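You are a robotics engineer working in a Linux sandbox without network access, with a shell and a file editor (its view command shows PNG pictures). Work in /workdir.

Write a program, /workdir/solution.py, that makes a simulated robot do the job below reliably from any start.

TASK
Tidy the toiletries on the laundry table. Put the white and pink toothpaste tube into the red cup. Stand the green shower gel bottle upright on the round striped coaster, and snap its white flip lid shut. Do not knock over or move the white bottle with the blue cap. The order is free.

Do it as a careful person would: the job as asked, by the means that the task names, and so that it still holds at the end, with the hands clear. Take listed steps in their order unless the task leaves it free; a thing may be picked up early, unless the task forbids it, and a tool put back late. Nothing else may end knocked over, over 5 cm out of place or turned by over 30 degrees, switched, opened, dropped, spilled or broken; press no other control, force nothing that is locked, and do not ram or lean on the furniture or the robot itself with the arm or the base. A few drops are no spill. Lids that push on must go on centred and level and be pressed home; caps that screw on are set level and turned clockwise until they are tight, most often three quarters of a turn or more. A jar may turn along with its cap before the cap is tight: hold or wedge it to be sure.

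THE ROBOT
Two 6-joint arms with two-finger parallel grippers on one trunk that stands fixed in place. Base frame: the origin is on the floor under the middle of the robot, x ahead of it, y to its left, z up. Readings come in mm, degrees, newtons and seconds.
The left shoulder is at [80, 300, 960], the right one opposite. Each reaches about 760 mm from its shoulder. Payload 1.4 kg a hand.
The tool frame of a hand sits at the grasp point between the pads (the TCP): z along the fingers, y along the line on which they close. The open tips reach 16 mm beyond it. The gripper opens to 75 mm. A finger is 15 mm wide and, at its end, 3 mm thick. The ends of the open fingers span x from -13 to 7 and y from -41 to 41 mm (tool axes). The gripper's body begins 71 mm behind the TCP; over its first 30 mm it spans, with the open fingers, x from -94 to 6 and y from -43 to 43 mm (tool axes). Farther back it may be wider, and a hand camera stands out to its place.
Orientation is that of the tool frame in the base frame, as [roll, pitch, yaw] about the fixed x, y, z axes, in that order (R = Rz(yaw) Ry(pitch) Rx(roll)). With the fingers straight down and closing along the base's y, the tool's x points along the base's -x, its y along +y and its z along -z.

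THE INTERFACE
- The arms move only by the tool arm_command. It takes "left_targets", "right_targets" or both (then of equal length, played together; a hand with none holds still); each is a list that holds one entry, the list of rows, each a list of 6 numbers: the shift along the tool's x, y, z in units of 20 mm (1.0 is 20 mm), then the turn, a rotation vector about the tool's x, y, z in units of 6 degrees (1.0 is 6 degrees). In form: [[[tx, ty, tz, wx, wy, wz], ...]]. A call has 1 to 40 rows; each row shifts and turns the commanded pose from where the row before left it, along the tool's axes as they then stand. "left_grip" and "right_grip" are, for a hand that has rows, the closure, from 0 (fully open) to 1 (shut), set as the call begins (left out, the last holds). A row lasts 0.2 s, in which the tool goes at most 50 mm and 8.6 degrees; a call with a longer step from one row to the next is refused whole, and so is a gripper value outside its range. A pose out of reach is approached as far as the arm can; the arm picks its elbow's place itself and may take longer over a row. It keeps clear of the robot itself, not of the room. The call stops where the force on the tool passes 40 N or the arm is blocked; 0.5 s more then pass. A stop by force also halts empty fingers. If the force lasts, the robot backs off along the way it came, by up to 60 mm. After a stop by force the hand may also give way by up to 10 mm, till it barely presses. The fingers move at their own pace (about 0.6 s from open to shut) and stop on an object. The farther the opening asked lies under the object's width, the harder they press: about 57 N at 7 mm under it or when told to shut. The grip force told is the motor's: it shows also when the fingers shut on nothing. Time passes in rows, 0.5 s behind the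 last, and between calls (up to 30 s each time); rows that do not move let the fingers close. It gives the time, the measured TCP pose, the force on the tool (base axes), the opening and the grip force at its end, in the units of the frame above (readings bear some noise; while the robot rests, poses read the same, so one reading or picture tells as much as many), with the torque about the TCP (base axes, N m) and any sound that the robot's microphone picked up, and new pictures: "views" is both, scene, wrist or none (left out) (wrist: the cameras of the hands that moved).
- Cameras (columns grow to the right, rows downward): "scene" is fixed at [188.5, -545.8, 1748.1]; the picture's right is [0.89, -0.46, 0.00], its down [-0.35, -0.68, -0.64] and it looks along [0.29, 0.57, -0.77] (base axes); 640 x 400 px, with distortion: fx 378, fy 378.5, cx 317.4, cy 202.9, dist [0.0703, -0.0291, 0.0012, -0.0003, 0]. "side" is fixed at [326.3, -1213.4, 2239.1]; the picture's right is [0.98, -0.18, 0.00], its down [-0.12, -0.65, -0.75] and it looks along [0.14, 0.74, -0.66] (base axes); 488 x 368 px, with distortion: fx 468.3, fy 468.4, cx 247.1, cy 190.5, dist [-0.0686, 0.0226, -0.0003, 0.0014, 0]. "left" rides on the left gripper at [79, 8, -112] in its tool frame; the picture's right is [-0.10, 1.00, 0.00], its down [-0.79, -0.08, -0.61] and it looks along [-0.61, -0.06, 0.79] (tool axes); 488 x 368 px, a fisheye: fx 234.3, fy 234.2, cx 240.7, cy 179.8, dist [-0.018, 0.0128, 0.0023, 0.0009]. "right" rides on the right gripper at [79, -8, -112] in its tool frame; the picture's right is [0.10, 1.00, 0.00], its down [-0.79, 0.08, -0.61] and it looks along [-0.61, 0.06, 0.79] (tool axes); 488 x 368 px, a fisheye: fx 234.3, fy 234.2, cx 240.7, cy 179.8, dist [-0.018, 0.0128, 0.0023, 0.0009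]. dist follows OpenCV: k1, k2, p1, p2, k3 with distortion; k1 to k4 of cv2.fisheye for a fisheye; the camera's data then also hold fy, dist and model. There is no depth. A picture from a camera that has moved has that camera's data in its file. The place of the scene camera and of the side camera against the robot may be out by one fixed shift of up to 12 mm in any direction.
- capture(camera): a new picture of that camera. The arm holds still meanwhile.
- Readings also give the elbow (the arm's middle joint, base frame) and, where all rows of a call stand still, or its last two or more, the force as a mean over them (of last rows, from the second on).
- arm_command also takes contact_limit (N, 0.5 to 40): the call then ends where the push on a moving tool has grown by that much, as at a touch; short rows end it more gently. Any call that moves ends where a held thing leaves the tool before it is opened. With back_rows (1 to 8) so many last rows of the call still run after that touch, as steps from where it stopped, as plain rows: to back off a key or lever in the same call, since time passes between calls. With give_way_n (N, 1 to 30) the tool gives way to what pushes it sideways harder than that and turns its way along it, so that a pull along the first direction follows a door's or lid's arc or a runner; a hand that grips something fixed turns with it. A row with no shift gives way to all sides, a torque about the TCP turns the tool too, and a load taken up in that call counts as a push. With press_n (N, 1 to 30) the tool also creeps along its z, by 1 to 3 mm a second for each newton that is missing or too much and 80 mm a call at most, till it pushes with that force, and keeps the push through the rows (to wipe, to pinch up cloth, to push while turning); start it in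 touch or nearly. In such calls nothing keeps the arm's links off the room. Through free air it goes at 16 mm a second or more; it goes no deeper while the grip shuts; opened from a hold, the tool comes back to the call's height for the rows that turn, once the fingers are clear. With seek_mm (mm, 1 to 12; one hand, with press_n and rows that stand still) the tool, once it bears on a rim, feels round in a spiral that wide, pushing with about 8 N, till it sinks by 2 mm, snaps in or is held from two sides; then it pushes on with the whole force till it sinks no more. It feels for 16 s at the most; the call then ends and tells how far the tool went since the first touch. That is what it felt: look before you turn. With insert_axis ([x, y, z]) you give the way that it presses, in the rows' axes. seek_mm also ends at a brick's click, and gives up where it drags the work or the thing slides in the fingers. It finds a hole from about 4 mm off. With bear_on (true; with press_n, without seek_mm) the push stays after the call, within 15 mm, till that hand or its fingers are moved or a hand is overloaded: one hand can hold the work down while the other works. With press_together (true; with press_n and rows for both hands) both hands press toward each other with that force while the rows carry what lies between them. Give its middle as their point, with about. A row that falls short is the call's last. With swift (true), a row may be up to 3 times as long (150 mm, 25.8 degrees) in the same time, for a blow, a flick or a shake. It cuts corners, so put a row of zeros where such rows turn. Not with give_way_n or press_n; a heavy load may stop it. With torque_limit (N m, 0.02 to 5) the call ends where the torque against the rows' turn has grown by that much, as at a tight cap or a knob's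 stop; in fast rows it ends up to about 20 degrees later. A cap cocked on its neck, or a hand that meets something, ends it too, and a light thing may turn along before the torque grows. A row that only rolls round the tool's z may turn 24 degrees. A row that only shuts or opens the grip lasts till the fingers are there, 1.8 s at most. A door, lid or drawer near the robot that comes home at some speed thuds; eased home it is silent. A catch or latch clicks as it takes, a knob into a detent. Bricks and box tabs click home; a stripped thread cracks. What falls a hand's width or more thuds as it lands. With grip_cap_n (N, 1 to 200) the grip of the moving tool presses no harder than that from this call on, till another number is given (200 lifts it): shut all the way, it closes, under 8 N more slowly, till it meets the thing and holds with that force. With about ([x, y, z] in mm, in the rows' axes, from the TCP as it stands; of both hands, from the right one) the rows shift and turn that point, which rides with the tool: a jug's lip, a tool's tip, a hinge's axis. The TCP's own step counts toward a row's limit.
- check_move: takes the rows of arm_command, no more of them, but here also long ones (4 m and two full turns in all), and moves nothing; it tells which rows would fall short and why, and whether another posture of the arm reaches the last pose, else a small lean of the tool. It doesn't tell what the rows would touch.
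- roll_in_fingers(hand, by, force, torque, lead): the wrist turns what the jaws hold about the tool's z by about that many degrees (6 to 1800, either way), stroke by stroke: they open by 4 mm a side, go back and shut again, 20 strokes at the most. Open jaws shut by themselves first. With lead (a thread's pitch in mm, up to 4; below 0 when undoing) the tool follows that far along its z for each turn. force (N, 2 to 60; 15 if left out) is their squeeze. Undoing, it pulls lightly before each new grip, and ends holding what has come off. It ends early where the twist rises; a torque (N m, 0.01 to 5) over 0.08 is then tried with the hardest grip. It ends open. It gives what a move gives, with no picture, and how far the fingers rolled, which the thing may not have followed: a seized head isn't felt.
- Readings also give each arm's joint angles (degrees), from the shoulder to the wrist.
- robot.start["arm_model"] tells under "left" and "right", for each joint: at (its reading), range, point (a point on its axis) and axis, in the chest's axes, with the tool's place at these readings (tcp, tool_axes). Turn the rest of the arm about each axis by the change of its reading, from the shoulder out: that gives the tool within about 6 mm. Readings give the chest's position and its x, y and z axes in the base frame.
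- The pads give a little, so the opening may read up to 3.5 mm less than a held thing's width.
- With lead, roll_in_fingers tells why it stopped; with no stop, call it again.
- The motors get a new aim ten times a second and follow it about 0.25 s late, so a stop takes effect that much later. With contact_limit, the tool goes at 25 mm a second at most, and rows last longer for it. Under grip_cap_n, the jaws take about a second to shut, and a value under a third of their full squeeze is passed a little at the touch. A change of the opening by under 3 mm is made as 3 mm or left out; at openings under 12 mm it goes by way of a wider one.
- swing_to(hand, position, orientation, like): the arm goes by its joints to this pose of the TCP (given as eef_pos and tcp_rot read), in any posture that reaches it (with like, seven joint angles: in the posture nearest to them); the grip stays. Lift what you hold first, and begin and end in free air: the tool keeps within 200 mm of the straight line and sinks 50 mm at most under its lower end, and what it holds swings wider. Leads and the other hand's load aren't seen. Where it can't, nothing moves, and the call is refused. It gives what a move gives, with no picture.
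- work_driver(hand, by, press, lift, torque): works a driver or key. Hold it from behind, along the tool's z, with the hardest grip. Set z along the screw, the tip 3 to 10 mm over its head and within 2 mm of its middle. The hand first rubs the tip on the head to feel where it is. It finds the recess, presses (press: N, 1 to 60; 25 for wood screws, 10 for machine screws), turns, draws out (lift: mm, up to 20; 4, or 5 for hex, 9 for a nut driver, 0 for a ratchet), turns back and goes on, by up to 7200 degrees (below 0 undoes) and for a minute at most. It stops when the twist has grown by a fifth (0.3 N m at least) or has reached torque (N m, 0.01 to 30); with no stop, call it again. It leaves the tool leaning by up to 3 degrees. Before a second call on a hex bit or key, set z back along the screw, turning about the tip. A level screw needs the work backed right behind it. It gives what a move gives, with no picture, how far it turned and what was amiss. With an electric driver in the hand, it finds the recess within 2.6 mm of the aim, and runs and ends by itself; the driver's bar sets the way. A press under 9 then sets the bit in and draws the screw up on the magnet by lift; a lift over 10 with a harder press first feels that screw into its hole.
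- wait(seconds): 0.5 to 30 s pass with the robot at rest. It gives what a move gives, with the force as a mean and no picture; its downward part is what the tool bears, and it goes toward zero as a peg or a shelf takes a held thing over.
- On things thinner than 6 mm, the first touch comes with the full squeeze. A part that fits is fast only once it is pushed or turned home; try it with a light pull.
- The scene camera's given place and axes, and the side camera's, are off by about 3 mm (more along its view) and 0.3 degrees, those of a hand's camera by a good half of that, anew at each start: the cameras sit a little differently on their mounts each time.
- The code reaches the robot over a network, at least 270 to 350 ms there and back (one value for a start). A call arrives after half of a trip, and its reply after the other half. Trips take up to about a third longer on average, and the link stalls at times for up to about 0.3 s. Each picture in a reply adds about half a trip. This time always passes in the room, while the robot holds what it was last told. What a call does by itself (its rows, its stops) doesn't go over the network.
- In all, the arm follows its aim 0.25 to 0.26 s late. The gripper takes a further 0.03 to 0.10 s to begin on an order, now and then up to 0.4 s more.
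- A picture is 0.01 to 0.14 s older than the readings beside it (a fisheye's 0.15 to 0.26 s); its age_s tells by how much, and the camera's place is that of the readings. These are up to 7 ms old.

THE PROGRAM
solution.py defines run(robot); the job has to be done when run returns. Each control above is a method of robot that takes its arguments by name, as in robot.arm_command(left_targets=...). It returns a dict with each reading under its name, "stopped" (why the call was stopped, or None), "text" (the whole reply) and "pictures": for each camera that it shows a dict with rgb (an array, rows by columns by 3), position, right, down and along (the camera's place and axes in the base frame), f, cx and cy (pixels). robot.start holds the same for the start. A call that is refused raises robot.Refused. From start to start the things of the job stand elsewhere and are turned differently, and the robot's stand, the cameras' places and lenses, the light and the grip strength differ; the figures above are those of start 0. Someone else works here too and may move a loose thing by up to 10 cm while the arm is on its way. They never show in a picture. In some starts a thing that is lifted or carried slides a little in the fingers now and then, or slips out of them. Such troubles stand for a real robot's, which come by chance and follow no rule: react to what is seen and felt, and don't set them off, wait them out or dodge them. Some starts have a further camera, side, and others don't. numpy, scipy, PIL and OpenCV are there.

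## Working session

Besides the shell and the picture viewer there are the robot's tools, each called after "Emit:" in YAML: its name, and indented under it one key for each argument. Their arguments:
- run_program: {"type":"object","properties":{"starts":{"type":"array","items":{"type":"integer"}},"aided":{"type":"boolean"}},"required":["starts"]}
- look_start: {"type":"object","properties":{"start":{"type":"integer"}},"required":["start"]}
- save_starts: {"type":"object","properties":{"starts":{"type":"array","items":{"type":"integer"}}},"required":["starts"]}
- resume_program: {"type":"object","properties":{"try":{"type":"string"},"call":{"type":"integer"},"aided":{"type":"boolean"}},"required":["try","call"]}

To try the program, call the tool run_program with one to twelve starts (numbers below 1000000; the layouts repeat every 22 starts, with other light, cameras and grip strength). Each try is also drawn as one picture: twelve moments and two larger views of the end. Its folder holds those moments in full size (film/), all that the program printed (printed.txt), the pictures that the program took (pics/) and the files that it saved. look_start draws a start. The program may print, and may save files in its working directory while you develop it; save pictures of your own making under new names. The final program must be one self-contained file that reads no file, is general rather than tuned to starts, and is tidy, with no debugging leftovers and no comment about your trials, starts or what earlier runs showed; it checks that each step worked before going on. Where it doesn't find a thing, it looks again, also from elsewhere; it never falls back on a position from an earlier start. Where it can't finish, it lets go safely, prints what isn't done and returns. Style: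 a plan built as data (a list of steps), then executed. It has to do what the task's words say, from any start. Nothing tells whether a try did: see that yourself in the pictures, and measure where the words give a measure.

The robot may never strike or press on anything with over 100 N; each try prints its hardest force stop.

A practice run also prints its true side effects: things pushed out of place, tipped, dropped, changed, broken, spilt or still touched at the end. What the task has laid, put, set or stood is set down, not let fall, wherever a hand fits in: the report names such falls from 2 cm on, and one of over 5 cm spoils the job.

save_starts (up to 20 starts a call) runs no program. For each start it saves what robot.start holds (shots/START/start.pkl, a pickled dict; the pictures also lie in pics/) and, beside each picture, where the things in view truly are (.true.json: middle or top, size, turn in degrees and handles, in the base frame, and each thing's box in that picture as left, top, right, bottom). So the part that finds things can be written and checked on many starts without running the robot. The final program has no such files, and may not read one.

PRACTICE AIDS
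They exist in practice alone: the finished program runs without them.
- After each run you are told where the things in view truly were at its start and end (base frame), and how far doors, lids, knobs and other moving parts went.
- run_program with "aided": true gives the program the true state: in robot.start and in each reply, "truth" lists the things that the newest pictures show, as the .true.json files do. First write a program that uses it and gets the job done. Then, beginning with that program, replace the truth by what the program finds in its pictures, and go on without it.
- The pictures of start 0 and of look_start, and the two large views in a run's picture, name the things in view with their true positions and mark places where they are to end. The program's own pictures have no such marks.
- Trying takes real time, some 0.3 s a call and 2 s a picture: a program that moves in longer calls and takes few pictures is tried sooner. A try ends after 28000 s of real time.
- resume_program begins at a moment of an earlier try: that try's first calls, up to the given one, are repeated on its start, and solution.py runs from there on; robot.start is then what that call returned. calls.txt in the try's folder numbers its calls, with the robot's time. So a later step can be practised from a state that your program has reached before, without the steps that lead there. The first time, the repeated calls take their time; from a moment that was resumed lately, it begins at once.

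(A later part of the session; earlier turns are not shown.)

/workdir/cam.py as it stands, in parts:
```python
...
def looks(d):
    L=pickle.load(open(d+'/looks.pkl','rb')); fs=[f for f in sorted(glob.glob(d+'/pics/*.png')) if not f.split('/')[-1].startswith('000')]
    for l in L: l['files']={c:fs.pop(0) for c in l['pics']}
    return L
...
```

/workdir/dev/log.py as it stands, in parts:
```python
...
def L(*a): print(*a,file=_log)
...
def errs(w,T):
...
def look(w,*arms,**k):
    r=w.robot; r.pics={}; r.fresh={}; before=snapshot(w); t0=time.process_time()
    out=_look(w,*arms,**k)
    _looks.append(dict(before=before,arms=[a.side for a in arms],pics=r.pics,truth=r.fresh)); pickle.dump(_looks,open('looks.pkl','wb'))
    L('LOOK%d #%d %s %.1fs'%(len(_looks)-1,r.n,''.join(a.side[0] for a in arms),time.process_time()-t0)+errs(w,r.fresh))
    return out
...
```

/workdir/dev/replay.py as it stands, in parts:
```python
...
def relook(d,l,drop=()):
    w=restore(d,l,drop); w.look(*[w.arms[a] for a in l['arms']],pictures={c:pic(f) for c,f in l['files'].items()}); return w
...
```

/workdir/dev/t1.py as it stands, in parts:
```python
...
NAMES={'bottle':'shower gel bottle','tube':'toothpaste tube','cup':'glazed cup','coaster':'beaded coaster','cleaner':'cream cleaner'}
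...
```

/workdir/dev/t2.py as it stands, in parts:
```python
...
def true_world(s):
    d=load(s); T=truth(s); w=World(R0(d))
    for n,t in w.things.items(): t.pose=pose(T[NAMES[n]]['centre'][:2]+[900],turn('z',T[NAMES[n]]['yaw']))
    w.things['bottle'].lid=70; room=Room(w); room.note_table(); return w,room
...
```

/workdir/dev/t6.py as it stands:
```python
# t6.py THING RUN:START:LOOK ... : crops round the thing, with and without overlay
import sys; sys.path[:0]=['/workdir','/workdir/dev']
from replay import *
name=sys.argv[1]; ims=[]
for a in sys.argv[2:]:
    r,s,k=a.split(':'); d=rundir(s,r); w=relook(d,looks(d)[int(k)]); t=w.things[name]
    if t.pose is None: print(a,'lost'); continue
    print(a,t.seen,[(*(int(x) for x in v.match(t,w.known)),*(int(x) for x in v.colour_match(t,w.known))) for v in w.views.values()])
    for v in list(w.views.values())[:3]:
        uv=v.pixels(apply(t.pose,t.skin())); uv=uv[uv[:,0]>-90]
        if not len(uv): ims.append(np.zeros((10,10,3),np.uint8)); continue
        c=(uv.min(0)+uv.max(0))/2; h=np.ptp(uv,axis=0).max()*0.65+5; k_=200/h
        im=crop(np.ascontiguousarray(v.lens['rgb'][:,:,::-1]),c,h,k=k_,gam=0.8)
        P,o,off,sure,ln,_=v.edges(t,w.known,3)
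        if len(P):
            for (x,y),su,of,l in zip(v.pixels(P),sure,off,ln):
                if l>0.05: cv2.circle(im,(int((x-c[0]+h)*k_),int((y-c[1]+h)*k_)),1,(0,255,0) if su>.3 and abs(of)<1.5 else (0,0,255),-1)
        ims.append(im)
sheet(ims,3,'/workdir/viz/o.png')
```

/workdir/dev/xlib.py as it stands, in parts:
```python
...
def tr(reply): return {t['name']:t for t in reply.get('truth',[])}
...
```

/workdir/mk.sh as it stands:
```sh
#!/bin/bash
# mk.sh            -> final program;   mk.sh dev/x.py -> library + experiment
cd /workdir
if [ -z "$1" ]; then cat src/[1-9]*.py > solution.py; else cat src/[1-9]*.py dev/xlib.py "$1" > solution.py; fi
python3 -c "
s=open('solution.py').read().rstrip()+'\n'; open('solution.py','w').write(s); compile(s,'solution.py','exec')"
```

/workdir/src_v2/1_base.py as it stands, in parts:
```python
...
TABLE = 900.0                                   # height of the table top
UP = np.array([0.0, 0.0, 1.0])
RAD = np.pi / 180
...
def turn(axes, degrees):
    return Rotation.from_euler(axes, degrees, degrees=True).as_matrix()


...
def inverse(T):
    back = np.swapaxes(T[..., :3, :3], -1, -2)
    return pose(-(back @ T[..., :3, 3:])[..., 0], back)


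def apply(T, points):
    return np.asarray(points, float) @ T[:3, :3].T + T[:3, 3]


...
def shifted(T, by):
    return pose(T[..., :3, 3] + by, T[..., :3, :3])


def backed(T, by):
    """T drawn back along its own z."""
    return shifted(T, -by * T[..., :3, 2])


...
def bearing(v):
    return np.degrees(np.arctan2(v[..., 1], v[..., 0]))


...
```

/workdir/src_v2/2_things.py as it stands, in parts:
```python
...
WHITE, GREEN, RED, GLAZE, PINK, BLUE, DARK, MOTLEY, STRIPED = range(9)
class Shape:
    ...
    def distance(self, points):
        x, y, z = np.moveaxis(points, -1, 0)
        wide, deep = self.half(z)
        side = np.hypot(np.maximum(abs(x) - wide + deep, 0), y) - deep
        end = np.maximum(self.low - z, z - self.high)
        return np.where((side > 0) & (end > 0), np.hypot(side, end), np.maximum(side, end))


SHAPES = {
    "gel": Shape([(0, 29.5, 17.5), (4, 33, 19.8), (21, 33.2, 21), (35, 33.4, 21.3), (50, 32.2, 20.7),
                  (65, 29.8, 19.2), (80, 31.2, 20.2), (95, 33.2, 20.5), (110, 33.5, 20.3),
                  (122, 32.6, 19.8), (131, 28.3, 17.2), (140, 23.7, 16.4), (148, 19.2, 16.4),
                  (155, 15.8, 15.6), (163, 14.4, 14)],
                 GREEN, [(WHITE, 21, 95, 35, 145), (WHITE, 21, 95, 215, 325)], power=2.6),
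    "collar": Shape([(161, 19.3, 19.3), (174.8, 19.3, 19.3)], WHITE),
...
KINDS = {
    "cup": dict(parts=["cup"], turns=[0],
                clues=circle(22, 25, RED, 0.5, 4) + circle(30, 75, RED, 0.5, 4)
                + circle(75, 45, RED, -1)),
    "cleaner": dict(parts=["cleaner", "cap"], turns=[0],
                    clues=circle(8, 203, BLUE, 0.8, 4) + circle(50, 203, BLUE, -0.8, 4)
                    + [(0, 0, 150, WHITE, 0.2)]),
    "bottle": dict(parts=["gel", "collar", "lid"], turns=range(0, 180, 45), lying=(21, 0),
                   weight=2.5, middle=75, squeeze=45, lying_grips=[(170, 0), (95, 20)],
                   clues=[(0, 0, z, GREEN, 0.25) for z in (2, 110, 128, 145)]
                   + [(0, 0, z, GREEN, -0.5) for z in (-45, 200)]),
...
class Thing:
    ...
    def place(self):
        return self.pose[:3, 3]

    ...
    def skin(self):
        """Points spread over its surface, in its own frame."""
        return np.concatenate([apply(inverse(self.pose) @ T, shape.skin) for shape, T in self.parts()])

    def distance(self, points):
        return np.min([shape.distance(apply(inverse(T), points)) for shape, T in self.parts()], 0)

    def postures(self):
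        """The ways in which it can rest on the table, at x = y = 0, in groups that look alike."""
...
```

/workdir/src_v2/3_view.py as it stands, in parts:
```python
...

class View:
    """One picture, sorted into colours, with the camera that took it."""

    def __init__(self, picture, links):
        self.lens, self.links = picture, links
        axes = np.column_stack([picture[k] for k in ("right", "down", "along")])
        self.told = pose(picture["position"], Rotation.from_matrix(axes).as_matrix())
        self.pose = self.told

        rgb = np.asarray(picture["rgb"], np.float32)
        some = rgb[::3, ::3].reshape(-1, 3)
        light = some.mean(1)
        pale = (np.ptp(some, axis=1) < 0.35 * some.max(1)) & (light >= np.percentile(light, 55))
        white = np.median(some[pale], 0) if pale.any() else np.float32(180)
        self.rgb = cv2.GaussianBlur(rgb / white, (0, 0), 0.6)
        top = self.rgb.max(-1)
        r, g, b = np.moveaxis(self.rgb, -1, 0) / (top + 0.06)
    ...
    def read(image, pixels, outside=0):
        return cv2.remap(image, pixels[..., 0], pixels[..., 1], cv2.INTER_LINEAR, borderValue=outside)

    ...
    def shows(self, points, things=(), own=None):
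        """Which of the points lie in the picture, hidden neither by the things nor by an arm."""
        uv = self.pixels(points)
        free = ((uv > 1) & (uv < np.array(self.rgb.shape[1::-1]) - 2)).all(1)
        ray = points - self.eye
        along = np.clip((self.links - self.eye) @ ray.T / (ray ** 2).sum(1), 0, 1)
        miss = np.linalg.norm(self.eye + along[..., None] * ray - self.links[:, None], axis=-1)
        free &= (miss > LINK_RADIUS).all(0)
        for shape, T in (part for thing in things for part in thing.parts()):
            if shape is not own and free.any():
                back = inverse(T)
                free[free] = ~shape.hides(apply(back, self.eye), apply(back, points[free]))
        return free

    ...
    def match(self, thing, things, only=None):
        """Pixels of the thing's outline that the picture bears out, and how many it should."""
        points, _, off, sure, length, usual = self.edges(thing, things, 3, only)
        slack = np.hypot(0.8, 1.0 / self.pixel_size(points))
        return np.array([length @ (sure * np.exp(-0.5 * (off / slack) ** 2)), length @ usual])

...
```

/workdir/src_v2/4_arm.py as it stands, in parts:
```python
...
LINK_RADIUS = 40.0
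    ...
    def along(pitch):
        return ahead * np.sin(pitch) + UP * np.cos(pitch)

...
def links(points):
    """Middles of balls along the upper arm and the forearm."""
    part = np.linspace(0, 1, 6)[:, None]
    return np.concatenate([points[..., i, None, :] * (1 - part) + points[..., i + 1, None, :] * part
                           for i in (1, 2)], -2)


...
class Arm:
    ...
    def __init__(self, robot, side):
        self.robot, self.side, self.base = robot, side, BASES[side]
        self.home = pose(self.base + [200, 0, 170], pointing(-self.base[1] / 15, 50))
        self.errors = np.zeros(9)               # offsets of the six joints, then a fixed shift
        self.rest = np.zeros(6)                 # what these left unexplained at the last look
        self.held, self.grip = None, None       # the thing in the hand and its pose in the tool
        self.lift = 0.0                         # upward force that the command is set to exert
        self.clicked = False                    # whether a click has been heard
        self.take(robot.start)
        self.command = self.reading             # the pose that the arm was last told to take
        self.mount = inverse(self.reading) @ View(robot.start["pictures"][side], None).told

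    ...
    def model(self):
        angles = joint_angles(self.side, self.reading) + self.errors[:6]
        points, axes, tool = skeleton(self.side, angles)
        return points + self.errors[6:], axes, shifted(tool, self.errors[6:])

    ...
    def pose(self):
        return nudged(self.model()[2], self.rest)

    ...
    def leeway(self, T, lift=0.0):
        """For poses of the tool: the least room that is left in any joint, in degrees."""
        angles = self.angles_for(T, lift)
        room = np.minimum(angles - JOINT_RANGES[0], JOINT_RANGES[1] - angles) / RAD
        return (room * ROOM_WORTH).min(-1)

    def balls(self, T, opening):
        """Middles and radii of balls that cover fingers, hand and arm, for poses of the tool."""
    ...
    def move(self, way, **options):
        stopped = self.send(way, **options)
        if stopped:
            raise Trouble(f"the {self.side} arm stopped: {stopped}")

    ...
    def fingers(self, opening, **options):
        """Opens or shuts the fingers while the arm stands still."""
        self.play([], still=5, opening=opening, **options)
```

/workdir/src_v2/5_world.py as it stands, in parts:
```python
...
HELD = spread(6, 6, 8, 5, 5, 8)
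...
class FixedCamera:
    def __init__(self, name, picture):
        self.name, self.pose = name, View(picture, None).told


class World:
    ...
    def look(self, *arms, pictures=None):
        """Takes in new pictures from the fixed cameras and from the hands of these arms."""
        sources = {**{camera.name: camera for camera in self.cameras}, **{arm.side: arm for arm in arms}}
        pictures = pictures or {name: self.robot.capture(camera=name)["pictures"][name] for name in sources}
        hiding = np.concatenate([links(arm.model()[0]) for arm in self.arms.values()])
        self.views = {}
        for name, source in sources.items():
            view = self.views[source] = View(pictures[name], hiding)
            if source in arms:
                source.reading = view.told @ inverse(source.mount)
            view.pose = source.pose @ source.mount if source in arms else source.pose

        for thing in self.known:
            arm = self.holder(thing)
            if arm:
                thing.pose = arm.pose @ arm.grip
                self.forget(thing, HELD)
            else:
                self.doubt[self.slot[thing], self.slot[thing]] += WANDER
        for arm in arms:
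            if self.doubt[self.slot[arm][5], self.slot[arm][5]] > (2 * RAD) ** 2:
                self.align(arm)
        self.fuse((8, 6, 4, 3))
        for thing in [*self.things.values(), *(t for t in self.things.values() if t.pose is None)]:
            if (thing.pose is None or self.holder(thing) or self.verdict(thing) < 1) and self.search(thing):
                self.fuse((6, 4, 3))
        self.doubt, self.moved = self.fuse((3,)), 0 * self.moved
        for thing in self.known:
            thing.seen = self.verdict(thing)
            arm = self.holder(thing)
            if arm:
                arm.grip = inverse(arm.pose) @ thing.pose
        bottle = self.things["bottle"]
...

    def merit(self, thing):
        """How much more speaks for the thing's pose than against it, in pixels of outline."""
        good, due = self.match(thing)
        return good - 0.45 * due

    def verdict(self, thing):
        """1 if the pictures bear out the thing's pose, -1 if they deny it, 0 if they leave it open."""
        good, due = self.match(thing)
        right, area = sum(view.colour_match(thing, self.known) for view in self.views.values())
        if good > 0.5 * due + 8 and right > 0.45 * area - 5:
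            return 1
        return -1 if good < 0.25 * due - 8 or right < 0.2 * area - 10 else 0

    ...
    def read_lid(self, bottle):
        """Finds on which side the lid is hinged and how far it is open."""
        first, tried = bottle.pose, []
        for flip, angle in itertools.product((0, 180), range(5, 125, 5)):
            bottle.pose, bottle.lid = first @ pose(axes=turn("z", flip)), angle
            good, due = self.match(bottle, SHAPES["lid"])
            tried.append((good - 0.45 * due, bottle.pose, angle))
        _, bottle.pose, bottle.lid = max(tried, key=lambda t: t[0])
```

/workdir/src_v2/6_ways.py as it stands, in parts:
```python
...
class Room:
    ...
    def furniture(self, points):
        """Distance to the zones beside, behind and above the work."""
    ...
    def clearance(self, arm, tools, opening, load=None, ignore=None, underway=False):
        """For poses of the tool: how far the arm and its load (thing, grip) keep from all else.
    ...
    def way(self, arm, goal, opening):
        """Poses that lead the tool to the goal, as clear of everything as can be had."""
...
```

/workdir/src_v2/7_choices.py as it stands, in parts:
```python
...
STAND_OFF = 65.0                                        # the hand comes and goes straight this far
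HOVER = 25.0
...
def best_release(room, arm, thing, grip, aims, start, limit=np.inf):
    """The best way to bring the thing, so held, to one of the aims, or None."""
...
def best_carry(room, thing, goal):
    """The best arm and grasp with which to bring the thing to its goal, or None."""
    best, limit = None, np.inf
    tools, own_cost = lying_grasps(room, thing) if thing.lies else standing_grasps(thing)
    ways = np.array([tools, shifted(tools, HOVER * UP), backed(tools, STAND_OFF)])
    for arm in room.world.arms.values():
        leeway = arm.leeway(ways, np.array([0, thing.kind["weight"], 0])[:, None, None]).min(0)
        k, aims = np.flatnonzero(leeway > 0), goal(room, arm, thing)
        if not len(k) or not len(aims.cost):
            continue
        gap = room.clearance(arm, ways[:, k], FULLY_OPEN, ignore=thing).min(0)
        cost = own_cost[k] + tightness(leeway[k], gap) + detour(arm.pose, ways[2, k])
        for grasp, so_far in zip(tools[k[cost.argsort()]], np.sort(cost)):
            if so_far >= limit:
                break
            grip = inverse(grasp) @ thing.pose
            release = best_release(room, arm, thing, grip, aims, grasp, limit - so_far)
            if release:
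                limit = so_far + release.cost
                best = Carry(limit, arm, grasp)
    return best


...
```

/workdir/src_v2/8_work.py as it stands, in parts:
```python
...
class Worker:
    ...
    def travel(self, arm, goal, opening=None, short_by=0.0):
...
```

View /workdir/viz/o.png

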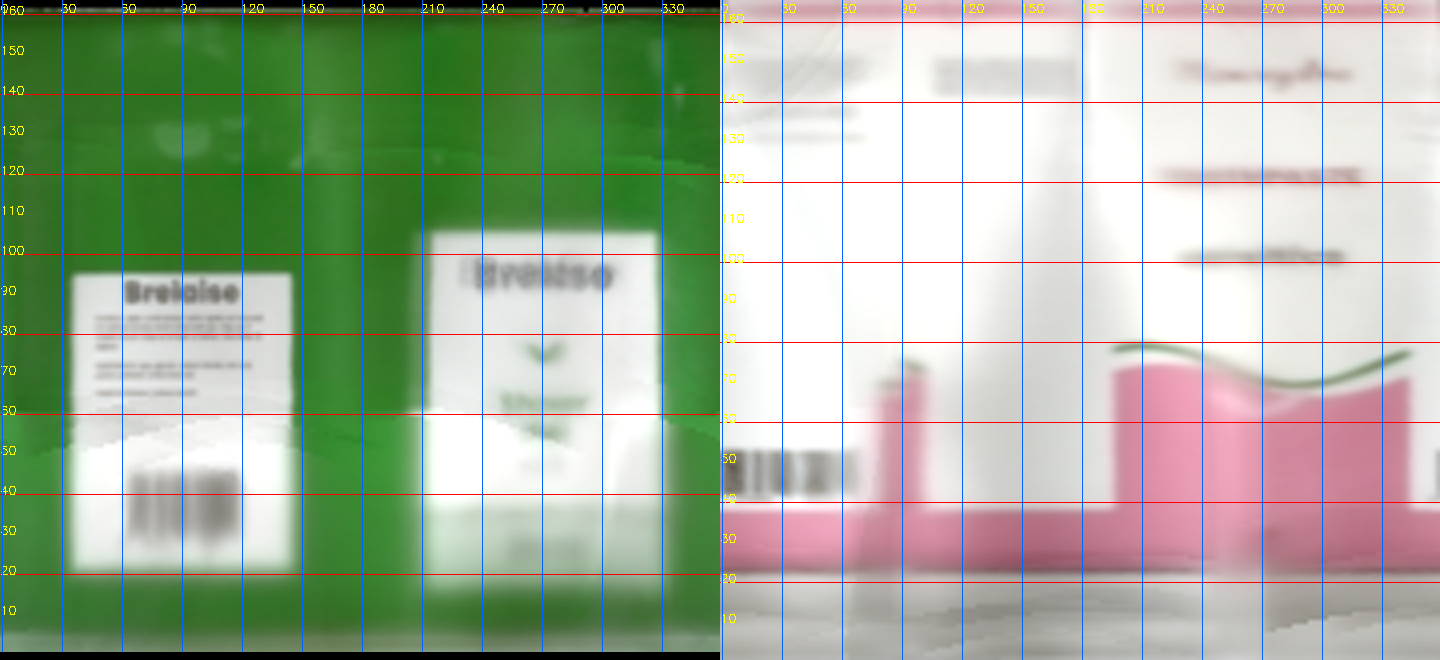

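```bash
cd /workdir && export OPENBLAS_NUM_THREADS=1 && python3 - <<'E'
def sub(p,a,b):
    s=open(p).read(); assert a in s,(p,a); open(p,'w').write(s.replace(a,b))
sub('src/2_things.py','(WHITE, 21, 95, 215, 325)','(WHITE, 17, 105.5, 212, 328)')
sub('src/2_things.py','turns=range(0, 180, 45), lying=(21, 0)','turns=range(0, 360, 45), lying=(21, 0)')
sub('src/2_things.py','for z in (2, 110, 128, 145)','for z in (2, 114, 130, 145)')
sub('src/3_view.py','''    def __init__(self, picture, links):
        self.lens, self.links = picture, links
        axes = np.column_stack([picture[k] for k in ("right", "down", "along")])
        self.told = pose(picture["position"], Rotation.from_matrix(axes).as_matrix())
        self.pose = self.told
''','''    def __init__(self, picture, camera, arms):
        self.lens, self.pose = picture, camera
        self.balls, self.radii = map(np.concatenate, zip(*(arm.balls(arm.pose, arm.opening) for arm in arms)))
        self.balls, self.radii = self.balls[self.radii > 20], self.radii[self.radii > 20]
''')
sub('src/3_view.py','''class View:
    """One picture, sorted into colours, with the camera that took it."""
''','''def told_pose(picture):
    axes = np.column_stack([picture[k] for k in ("right", "down", "along")])
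    return pose(picture["position"], Rotation.from_matrix(axes).as_matrix())


class View:
    """One picture, sorted into colours, with its camera's pose and the arms that may be in its way."""
''')
sub('src/3_view.py','''        along = np.clip((self.links - self.eye) @ ray.T / (ray ** 2).sum(1), 0, 1)
        miss = np.linalg.norm(self.eye + along[..., None] * ray - self.links[:, None], axis=-1)
        free &= (miss > LINK_RADIUS).all(0)
''','''        along = np.clip((self.balls - self.eye) @ ray.T / (ray ** 2).sum(1), 0, 1)
        miss = np.linalg.norm(self.eye + along[..., None] * ray - self.balls[:, None], axis=-1)
        free &= (miss > self.radii[:, None]).all(0)
''')
sub('src/4_arm.py','View(robot.start["pictures"][side], None).told','told_pose(robot.start["pictures"][side])')
sub('src/5_world.py','View(picture, None).told','told_pose(picture)')
sub('src/5_world.py','''        hiding = np.concatenate([links(arm.model()[0]) for arm in self.arms.values()])
        self.views = {}
        for name, source in sources.items():
            view = self.views[source] = View(pictures[name], hiding)
            if source in arms:
                source.reading = view.told @ inverse(source.mount)
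            view.pose = source.pose @ source.mount if source in arms else source.pose
''','''        for arm in arms:
            arm.reading = told_pose(pictures[arm.side]) @ inverse(arm.mount)
        self.views = {source: View(pictures[name], source.pose @ source.mount,
                                   [arm for arm in self.arms.values() if arm is not source])
                      for name, source in sources.items()}
''')
sub('src/5_world.py','''        self.name, self.pose = name, told_pose(picture)
''','''        self.name, self.pose, self.mount = name, told_pose(picture), pose()
''')
sub('src/5_world.py','''        if good > 0.5 * due + 8 and right > 0.45 * area - 5:
            return 1
''','''        if good > 0.5 * due + 8:
            return int(right > 0.45 * area - 5)
''')
sub('src/5_world.py','''        for flip, angle in itertools.product((0, 180), range(5, 125, 5)):
            bottle.pose, bottle.lid = first @ pose(axes=turn("z", flip)), angle
            good, due = self.match(bottle, SHAPES["lid"])
            tried.append((good - 0.45 * due, bottle.pose, angle))
''','''        for flip in (0, 180):
            bottle.pose = first @ pose(axes=turn("z", flip))
            labels = self.merit(bottle, SHAPES["gel"])
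            for bottle.lid in range(5, 125, 5):
                tried.append((labels + self.merit(bottle, SHAPES["lid"]), bottle.pose, bottle.lid))
''')
sub('src/5_world.py','''    def merit(self, thing):''','''    def merit(self, thing, only=None):''')
sub('src/5_world.py','''        good, due = self.match(thing)
        return good - 0.45 * due''','''        good, due = self.match(thing, only)
        return good - 0.45 * due''')
E
cat > dev/t8.py <<'E'
# replay all looks of runs; print those with doubts or errors, and statistics
import sys; sys.path[:0]=['/workdir','/workdir/dev']
from replay import *
from multiprocessing import Pool
drop=['side'] if 'x' in sys.argv else ()
def job(d):
    out=[]
    for k,l in enumerate(looks(d)):
        w=relook(d,l,drop); T=l['truth']; E={}
        for n,t in w.things.items():
            if t.pose is not None and NAMES[n] in T: E[n]=apply(t.pose,{'bottle':87.5,'tube':82.3,'cup':44.7,'coaster':4,'cleaner':103}[n]*UP)-T[NAMES[n]]['centre']
        c=np.median(list(E.values()),0); worst=max(np.abs(e-c).max() for e in E.values())
        lid=T.get('shower gel bottle flip lid',{}).get('now'); b=w.things['bottle']
        bad=worst>5 or any(t.pose is None or t.seen<0 for t in w.things.values()) or (lid is not None and b.lid is not None and abs(b.lid-lid)>11)
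        out.append((d[-14:],k,bad,errs(w,T),[t.seen for t in w.things.values()],worst))
    return out
R=sum(Pool(2).map(job,sorted(G.glob('/workdir/runs/'+sys.argv[1]+'_*')),1),[])
for r in R:
    if r[2]: print(r[0],r[1],r[3])
print(len(R),'open:',dict(zip(KINDS,(np.array([r[4] for r in R])==0).sum(0).tolist())),'worst mean %.2f'%np.mean([min(r[5],10) for r in R]))
E
time python3 dev/t8.py '01[89]'
```

```text
uns/018_start1 19  | cup? 3 -0 -0 | cle 3 0 -0 | bot 1 -0 -1 l0/0 | coa 2 0 0 | tub? 1 -7 6 l3/0 | lid 0/-0.0
ns/019_start15 19  | cup 4 4 -0 | cle 5 5 -0 | bot 3 4 -1 l1/0 | coa 0 -7 0 | tub 4 5 -0 l1/0 | lid 0/-0.0
234 open: {'cup': 2, 'cleaner': 0, 'bottle': 3, 'coaster': 26, 'tube': 8} worst mean 1.26
real	2m18.906s
user	4m33.017s
sys	0m1.066s
```

```bash
cd /workdir && export OPENBLAS_NUM_THREADS=1 && python3 dev/t6.py coaster 019:15:19 019:15:20; python3 dev/replay.py 15 19 20 m; cp viz/o.png viz/o1.png;  python3 dev/t6.py tube 018:1:19 018:1:20; python3 -c "
import cv2,numpy as np; cv2.imwrite('viz/o.png',np.vstack([cv2.imread('viz/o1.png')[:400],cv2.imread('viz/o.png')]))"
```

```text
019:15:19 1 [(17, 15, 0, 0), (6, 6, 0, 0), (0, 0, 0, 0)]
019:15:20 1 [(88, 57, 117, 181), (35, 33, 33, 65), (83, 66, 160, 318), (40, 33, 11, 48)]
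19 l 1.1s  | cup 4 4 -0 | cle 5 5 -0 | bot 3 4 -1 l1/0 | coa 0 -7 0 | tub 4 5 -0 l1/0 | lid 0/-0.0
     cup [(43, 59, 631, 1049), (30, 31, 176, 308), (85, 145, 7354, 7631)]
     cleaner [(46, 45, 225, 228), (26, 27, 64, 71), (0, 0, 0, 0)]
     bottle [(85, 82, 407, 440), (48, 55, 116, 144), (0, 0, 0, 0)]
     coaster [(17, 15, 0, 0), (6, 6, 0, 0), (0, 0, 0, 0)]
     tube [(78, 50, 46, 53), (17, 26, 1, 14), (86, 87, 0, 1)]
20 lr 0.7s  | cup 4 3 0 | cle 5 5 -0 | bot 3 5 -1 l1/0 | coa 4 4 0 | tub 4 4 0 l0/0 | lid 0/-0.0
     cup [(44, 61, 635, 1043), (30, 31, 176, 308), (22, 33, 198, 454), (68, 39, 625, 683)]
     cleaner [(45, 45, 225, 228), (26, 26, 64, 71), (23, 29, 63, 81), (19, 22, 40, 48)]
     bottle [(139, 162, 518, 580), (55, 89, 122, 180), (172, 178, 987, 1068), (95, 115, 267, 348)]
     coaster [(88, 57, 117, 181), (35, 33, 33, 65), (83, 66, 160, 318), (40, 33, 11, 48)]
     tube [(80, 50, 46, 54), (17, 26, 1, 14), (0, 1, 0, 0), (40, 43, 15, 30)]
018:1:19 0 [(30, 44, 0, 15), (14, 22, 0, 4), (35, 104, 0, 3)]
018:1:20 0 [(34, 44, 0, 16), (16, 22, 0, 3), (37, 49, 14, 39), (5, 15, 0, 0)]
```

View /workdir/viz/o.png

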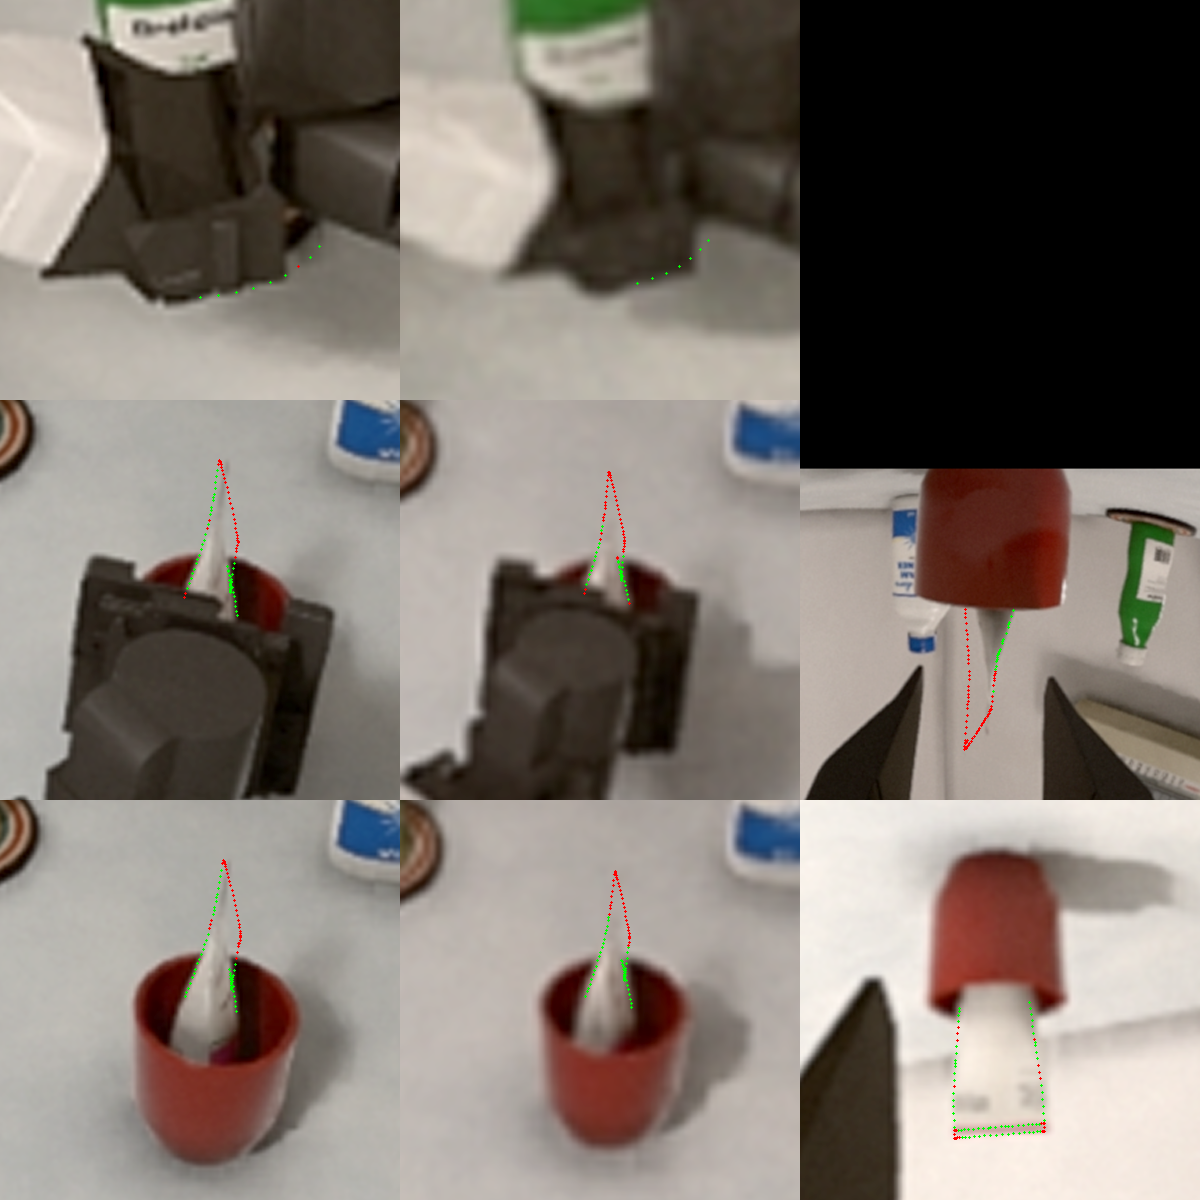

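```bash
cd /workdir && export OPENBLAS_NUM_THREADS=1 && cat > dev/ed.py <<'E'
def sub(p,a,b):
    import glob
    p=glob.glob('/workdir/src/%s*'%p)[0] if len(p)==1 else p
    s=open(p).read(); assert s.count(a)==1,(p,s.count(a),a); open(p,'w').write(s.replace(a,b))
E
PYTHONPATH=dev python3 - <<'E'
from ed import sub
sub('5','self.merit(thing) + 10','self.merit(thing) + 18')
sub('5','''        elif thing.name == "tube" and thing.pose is not None and cup.pose is not None:
            yaw = bearing(thing.pose[:3, 1]) - 90
            for toward, lean in [(0, 0), *((toward, 16) for toward in range(0, 360, 60))]:
                foot = turn("z", toward) @ [-lean / 2, 0, 5 + lean / 4]
                yield pose(cup.place + foot, turn("zyz", [yaw - toward, lean, toward])), HELD
''','''        elif thing.name == "tube" and thing.pose is not None and cup.pose is not None:
            yaw = bearing(thing.pose[:3, 1]) - 90
            for toward, lean in [(0, 0), *((toward, 16) for toward in range(0, 360, 60))]:
                foot = turn("z", toward) @ [-lean / 2, 0, 5 + lean / 4]
                yield pose(cup.place + foot, turn("zyz", [yaw - toward, lean, toward])), HELD
''')
E
cat > dev/t9.py <<'E'
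# coverage of lying recovery
import sys; sys.path[:0]=['/workdir','/workdir/dev']
from t2 import *
from multiprocessing import Pool
name=sys.argv[1]
def job(i):
    rng=np.random.default_rng(i); w,room=true_world(i%22); t=w.things[name]; goal=on_coaster if name=='bottle' else in_cup
    for a in w.arms.values(): a.reading=a.home
    B=w.things['bottle']; B.lid=0; target=w.things['coaster' if name=='bottle' else 'cup']
    if name=='tube': B.pose=shifted(pose(w.things['coaster'].place,B.pose[:3,:3]),8*UP)
    p0=t.place.copy(); P=[T for g in list(t.postures())[1:] for T in g]
    for k in range(100):
        foot=p0+(target.place-p0)*rng.uniform(0,0.8)+rng.normal(0,15,3); foot[2]=0
        t.pose=shifted(P[rng.integers(len(P))],foot); t.pose=shifted(t.pose,t.pose[:3,2]*[20,20,0])
        sk=apply(t.pose,t.skin())
        if min(o.distance(sk).min() for o in w.known if o is not t)>2 and apply(t.pose,70*UP)[0]>room.low[0]-50: break
    mid=apply(t.pose,80*UP); rel=bearing(t.pose[:3,2]); o=[]
    for step in range(4):
        for g in (goal,stood_handy,laid_handy):
            c=best_carry(room,t,g)
            if c: break
        if not c: o.append('NONE'); break
        grip=inverse(c.grasp)@t.pose; r=best_release(room,c.arm,t,grip,g(room,c.arm,t),c.grasp); a=c.arm; tag=''
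        try:
            room.way(a,backed(c.grasp,STAND_OFF),75); a.reading=shifted(c.grasp,HOVER*UP); a.held,a.grip=t,grip; room.way(a,r.entry,20)
        except Trouble: tag='!way'
        a.held=None; a.reading=a.home
        o.append(g.__name__[:4]+'%s c%d z%d'%(tag,c.cost,inverse(grip)[2,3])); t.pose=r.final@grip
        if g is goal: break
    return i,mid[:2].round(),round(rel),o
R=Pool(2).map(job,range(int(sys.argv[2])),1)
for r in R:
    if len(r[3])>2 or 'NONE' in r[3] or '!' in str(r[3]) or 'v' in sys.argv: print(*r)
print(Counter(' '.join(x[:4] for x in r[3]) for r in R))
E
time python3 dev/t9.py bottle 88; time python3 dev/t9.py tube 88
```

```text
0 [465. 241.] -170 ['on_c!way c64 z170']
1 [617. 168.] -10 ['laid c82 z162', 'laid c41 z167', 'laid c41 z167', 'laid c41 z167']
2 [591. 122.] 150 ['stoo!way c97 z95', 'on_c c43 z156']
6 [530. 113.] 150 ['stoo!way c72 z169', 'on_c c46 z157']
10 [539.   9.] -170 ['stoo!way c75 z169', 'on_c c47 z155']
11 [559. 349.] 70 ['laid c73 z92', 'laid c38 z170', 'laid c38 z170', 'laid c38 z170']
13 [431. 138.] -170 ['on_c!way c65 z169']
14 [556. 399.] 130 ['NONE']
18 [532. -33.] -110 ['stoo!way c68 z169', 'on_c c51 z157']
20 [617. 114.] -10 ['laid c65 z94', 'laid c44 z167', 'laid c44 z167', 'laid c44 z167']
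22 [487. -13.] -90 ['laid c65 z167', 'laid c43 z170', 'laid c43 z170', 'laid c43 z170']
23 [647. 216.] 10 ['laid c70 z92', 'laid c41 z167', 'laid c41 z167', 'laid c41 z167']
26 [514. 180.] -170 ['stoo!way c69 z169', 'on_c c43 z155']
28 [757.  29.] -50 ['NONE']
29 [463.  70.] 110 ['on_c!way c67 z169']
31 [580. 220.] 10 ['laid c66 z92', 'laid c55 z163', 'laid c55 z163', 'laid c55 z163']
33 [539. 370.] 90 ['laid c89 z89', 'laid c38 z170', 'laid c38 z170', 'laid c38 z170']
34 [567.  24.] -70 ['laid c70 z92', 'laid c66 z92', 'laid c66 z92', 'laid c66 z92']
37 [652. 197.] 10 ['laid c83 z89', 'laid c36 z169', 'laid c36 z169', 'laid c36 z169']
39 [447. 170.] 130 ['on_c!way c57 z170']
40 [657. 142.] 70 ['NONE']
42 [558. 113.] -70 ['laid c62 z164', 'laid c44 z167', 'laid c44 z167', 'laid c44 z167']
43 [377. 359.] 110 ['laid c94 z93', 'laid c34 z169', 'laid c34 z169', 'laid c34 z169']
46 [526. -64.] -130 ['stoo!way c95 z95', 'on_c c53 z156']
50 [574.  93.] -170 ['stoo!way c76 z170', 'on_c c46 z158']
51 [445. 129.] -170 ['on_c!way c72 z170']
52 [593. 393.] 90 ['NONE']
53 [564. 273.] 30 ['laid c57 z170', 'laid c42 z170', 'laid c42 z170', 'laid c42 z170']
54 [ 614. -107.] -70 ['NONE']
55 [522. 380.] 110 ['NONE']
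58 [533. 354.] 130 ['laid c117 z95', 'laid c70 z167', 'laid c55 z163', 'laid c55 z163']
59 [663. 251.] 30 ['laid c90 z92', 'laid c36 z169', 'laid c36 z169', 'laid c36 z169']
61 [592. -20.] -30 ['laid c112 z87', 'laid c56 z94', 'laid c56 z94', 'laid c56 z94']
62 [581.  84.] 150 ['stoo!way c69 z170', 'on_c c45 z157']
63 [725.  94.] -10 ['NONE']
64 [595.  77.] 10 ['laid c68 z92', 'laid c44 z167', 'laid c44 z167', 'laid c44 z167']
72 [532. 104.] 150 ['stoo!way c72 z169', 'on_c c46 z157']
74 [560. 382.] 110 ['NONE']
75 [477. 288.] 90 ['laid c84 z162', 'laid c55 z163', 'laid c55 z163', 'laid c55 z163']
76 [ 615. -102.] -70 ['NONE']
78 [599.  11.] -90 ['NONE']
80 [555. 403.] 110 ['NONE']
81 [640.  75.] -30 ['laid c89 z92', 'laid c36 z169', 'laid c36 z169', 'laid c36 z169']
83 [557. 103.] 50 ['laid c69 z164', 'laid c53 z167', 'laid c53 z167', 'laid c53 z167']
84 [536.  77.] 170 ['stoo!way c69 z169', 'on_c c45 z158']
87 [481. 336.] 50 ['laid c68 z92', 'laid c34 z169', 'laid c34 z169', 'laid c34 z169']
Counter({'on_c': 38, 'laid laid laid laid': 20, 'stoo on_c': 17, 'NONE': 11, 'laid on_c': 2})
0 [674. -65.] -30 ['NONE']
1 [759. -31.] -10 ['NONE']
2 [ 738. -160.] 30 ['NONE']
3 [ 622. -316.] -90 ['NONE']
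4 [592. -14.] 110 ['NONE']
5 [ 634. -179.] -110 ['NONE']
7 [ 625. -250.] -90 ['NONE']
8 [595.  60.] 130 ['NONE']
9 [ 648. -129.] 130 ['NONE']
11 [663. -31.] 70 ['NONE']
12 [622. -24.] 110 ['NONE']
13 [ 644. -290.] -30 ['NONE']
15 [667. -27.] 50 ['NONE']
16 [ 690. -241.] -90 ['NONE']
17 [ 588. -310.] -90 ['NONE']
18 [ 650. -346.] -110 ['NONE']
19 [ 793. -170.] 10 ['NONE']
20 [ 766. -120.] -10 ['NONE']
21 [ 691. -173.] 10 ['laid c83 z38', 'laid c41 z43', 'laid c41 z43', 'laid c41 z43']
22 [ 538. -207.] -90 ['NONE']
23 [707. -77.] -50 ['NONE']
24 [667. -86.] 110 ['NONE']
25 [ 721. -296.] -50 ['NONE']
26 [506. -48.] 170 ['stoo!way c86 z49', 'in_c c53 z112']
28 [ 575. -376.] -90 ['NONE']
30 [788. -35.] -10 ['NONE']
33 [637.  24.] 90 ['NONE']
34 [ 636. -216.] -70 ['NONE']
35 [ 588. -435.] -90 ['NONE']
36 [493. -44.] -130 ['stoo!way c92 z49', 'in_c c60 z124']
37 [595. -95.] 10 ['laid c55 z40', 'laid c47 z41', 'laid c47 z41', 'laid c47 z41']
40 [ 678. -367.] -90 ['NONE']
41 [ 537. -296.] -150 ['NONE']
42 [ 733. -160.] -70 ['NONE']
43 [ 527. -177.] 110 ['NONE']
44 [528. -39.] 90 ['laid c72 z38', 'laid c46 z41', 'laid c46 z41', 'laid c46 z41']
46 [ 809. -194.] -50 ['NONE']
47 [ 672. -250.] -70 ['NONE']
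52 [704. -54.] -70 ['NONE']
53 [ 590. -172.] 30 ['laid c51 z40', 'laid c46 z41', 'laid c46 z41', 'laid c46 z41']
55 [611.  77.] 110 ['NONE']
56 [ 681. -136.] -90 ['NONE']
57 [ 699. -282.] -10 ['NONE']
59 [677.  -6.] 30 ['NONE']
60 [ 625. -273.] -110 ['NONE']
61 [ 650. -359.] -30 ['laid c71 z38', 'laid c61 z38', 'laid c61 z38', 'laid c61 z38']
62 [ 749. -319.] -50 ['NONE']
63 [ 791. -243.] -10 ['NONE']
65 [ 625. -366.] -50 ['laid c69 z38', 'laid c41 z43', 'laid c41 z43', 'laid c41 z43']
67 [556. -13.] 170 ['NONE']
71 [549. -96.] 130 ['stoo!way c122 z50', 'in_c c59 z124']
73 [602. -60.] 90 ['NONE']
74 [ 682. -124.] -90 ['NONE']
76 [ 730. -346.] -110 ['NONE']
77 [642. -74.] -110 ['NONE']
78 [ 659. -211.] -90 ['NONE']
79 [ 532. -162.] 130 ['NONE']
80 [720.  55.] -10 ['NONE']
81 [ 629. -150.] -30 ['laid c66 z38', 'laid c47 z41', 'laid c47 z41', 'laid c47 z41']
82 [ 563. -289.] -150 ['NONE']
83 [ 613. -238.] 50 ['laid c66 z38', 'laid c62 z40', 'laid c62 z40', 'laid c62 z40']
84 [ 803. -238.] 10 ['NONE']
85 [ 552. -384.] -90 ['NONE']
86 [ 669. -183.] -90 ['NONE']
87 [ 629. -122.] 50 ['NONE']
Counter({'NONE': 54, 'stoo in_c': 26, 'laid laid laid laid': 8})
real	0m43.861s
user	1m24.098s
sys	0m0.491s

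real	0m12.571s
user	0m24.253s
sys	0m0.163s
```

```bash
cd /workdir && export OPENBLAS_NUM_THREADS=1 && cat > dev/knock_only.py <<'E'

# ---- development: tip each thing out of the hand once
_set_down=Worker.set_down; _knocked=set()
def set_down(w,arm,goals,target):
    t=arm.held
    if t.name not in _knocked and t.name in KNOCK:
        _knocked.add(t.name); rng=np.random.default_rng(SEED+int(abs(tr(w.world.robot.start)['toothpaste tube']['centre'][0]))+len(t.name))
        for k in range(200):
            a=rng.uniform(0,360); f=rng.uniform(0,0.6); d=turn('z',a)[:,0]
            T=shifted(arm.pose,f*(target[0].place-t.place)*[1,1,0]+5*UP); foot=(T@arm.grip)[:3,3]
            R=pose(foot)@pose(axes=Rotation.from_rotvec(np.cross(UP,d)*24*RAD).as_matrix())@pose(-foot); T2=R@T
            line=np.r_[foot[:2],TABLE+20]+np.outer([0,60,120,190],d)
            if arm.leeway(T2)>3 and line[:,0].min()>w.room.low[0]-25 and min(o.distance(line).min() for o in w.world.known if o is not t)>(35 if k<150 else 10) and w.room.clearance(arm,T2[None],75,ignore=t)[0]>10 and w.room.furniture(line).min()>30: break
        L('KNOCK',t.name,'toward %.0f'%a,'f %.2f'%f,k)
        w.travel(arm,T); arm.move([T2],stride=10); arm.fingers(75); arm.move([backed(T2,50)]); arm.fingers(0)
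        w.look(arm)
    return _set_down(w,arm,goals,target)
Worker.set_down=set_down
E
(cat dev/log.py; echo "KNOCK=('bottle','tube'); SEED=0"; cat dev/knock_only.py) > /tmp/k.py && ./mk.sh /tmp/k.py && sed -i 's/    ways = np.array(\[tools, shifted/    ways = np.array([tools, shifted/' src/7_choices.py
```

```text
(no output)
```

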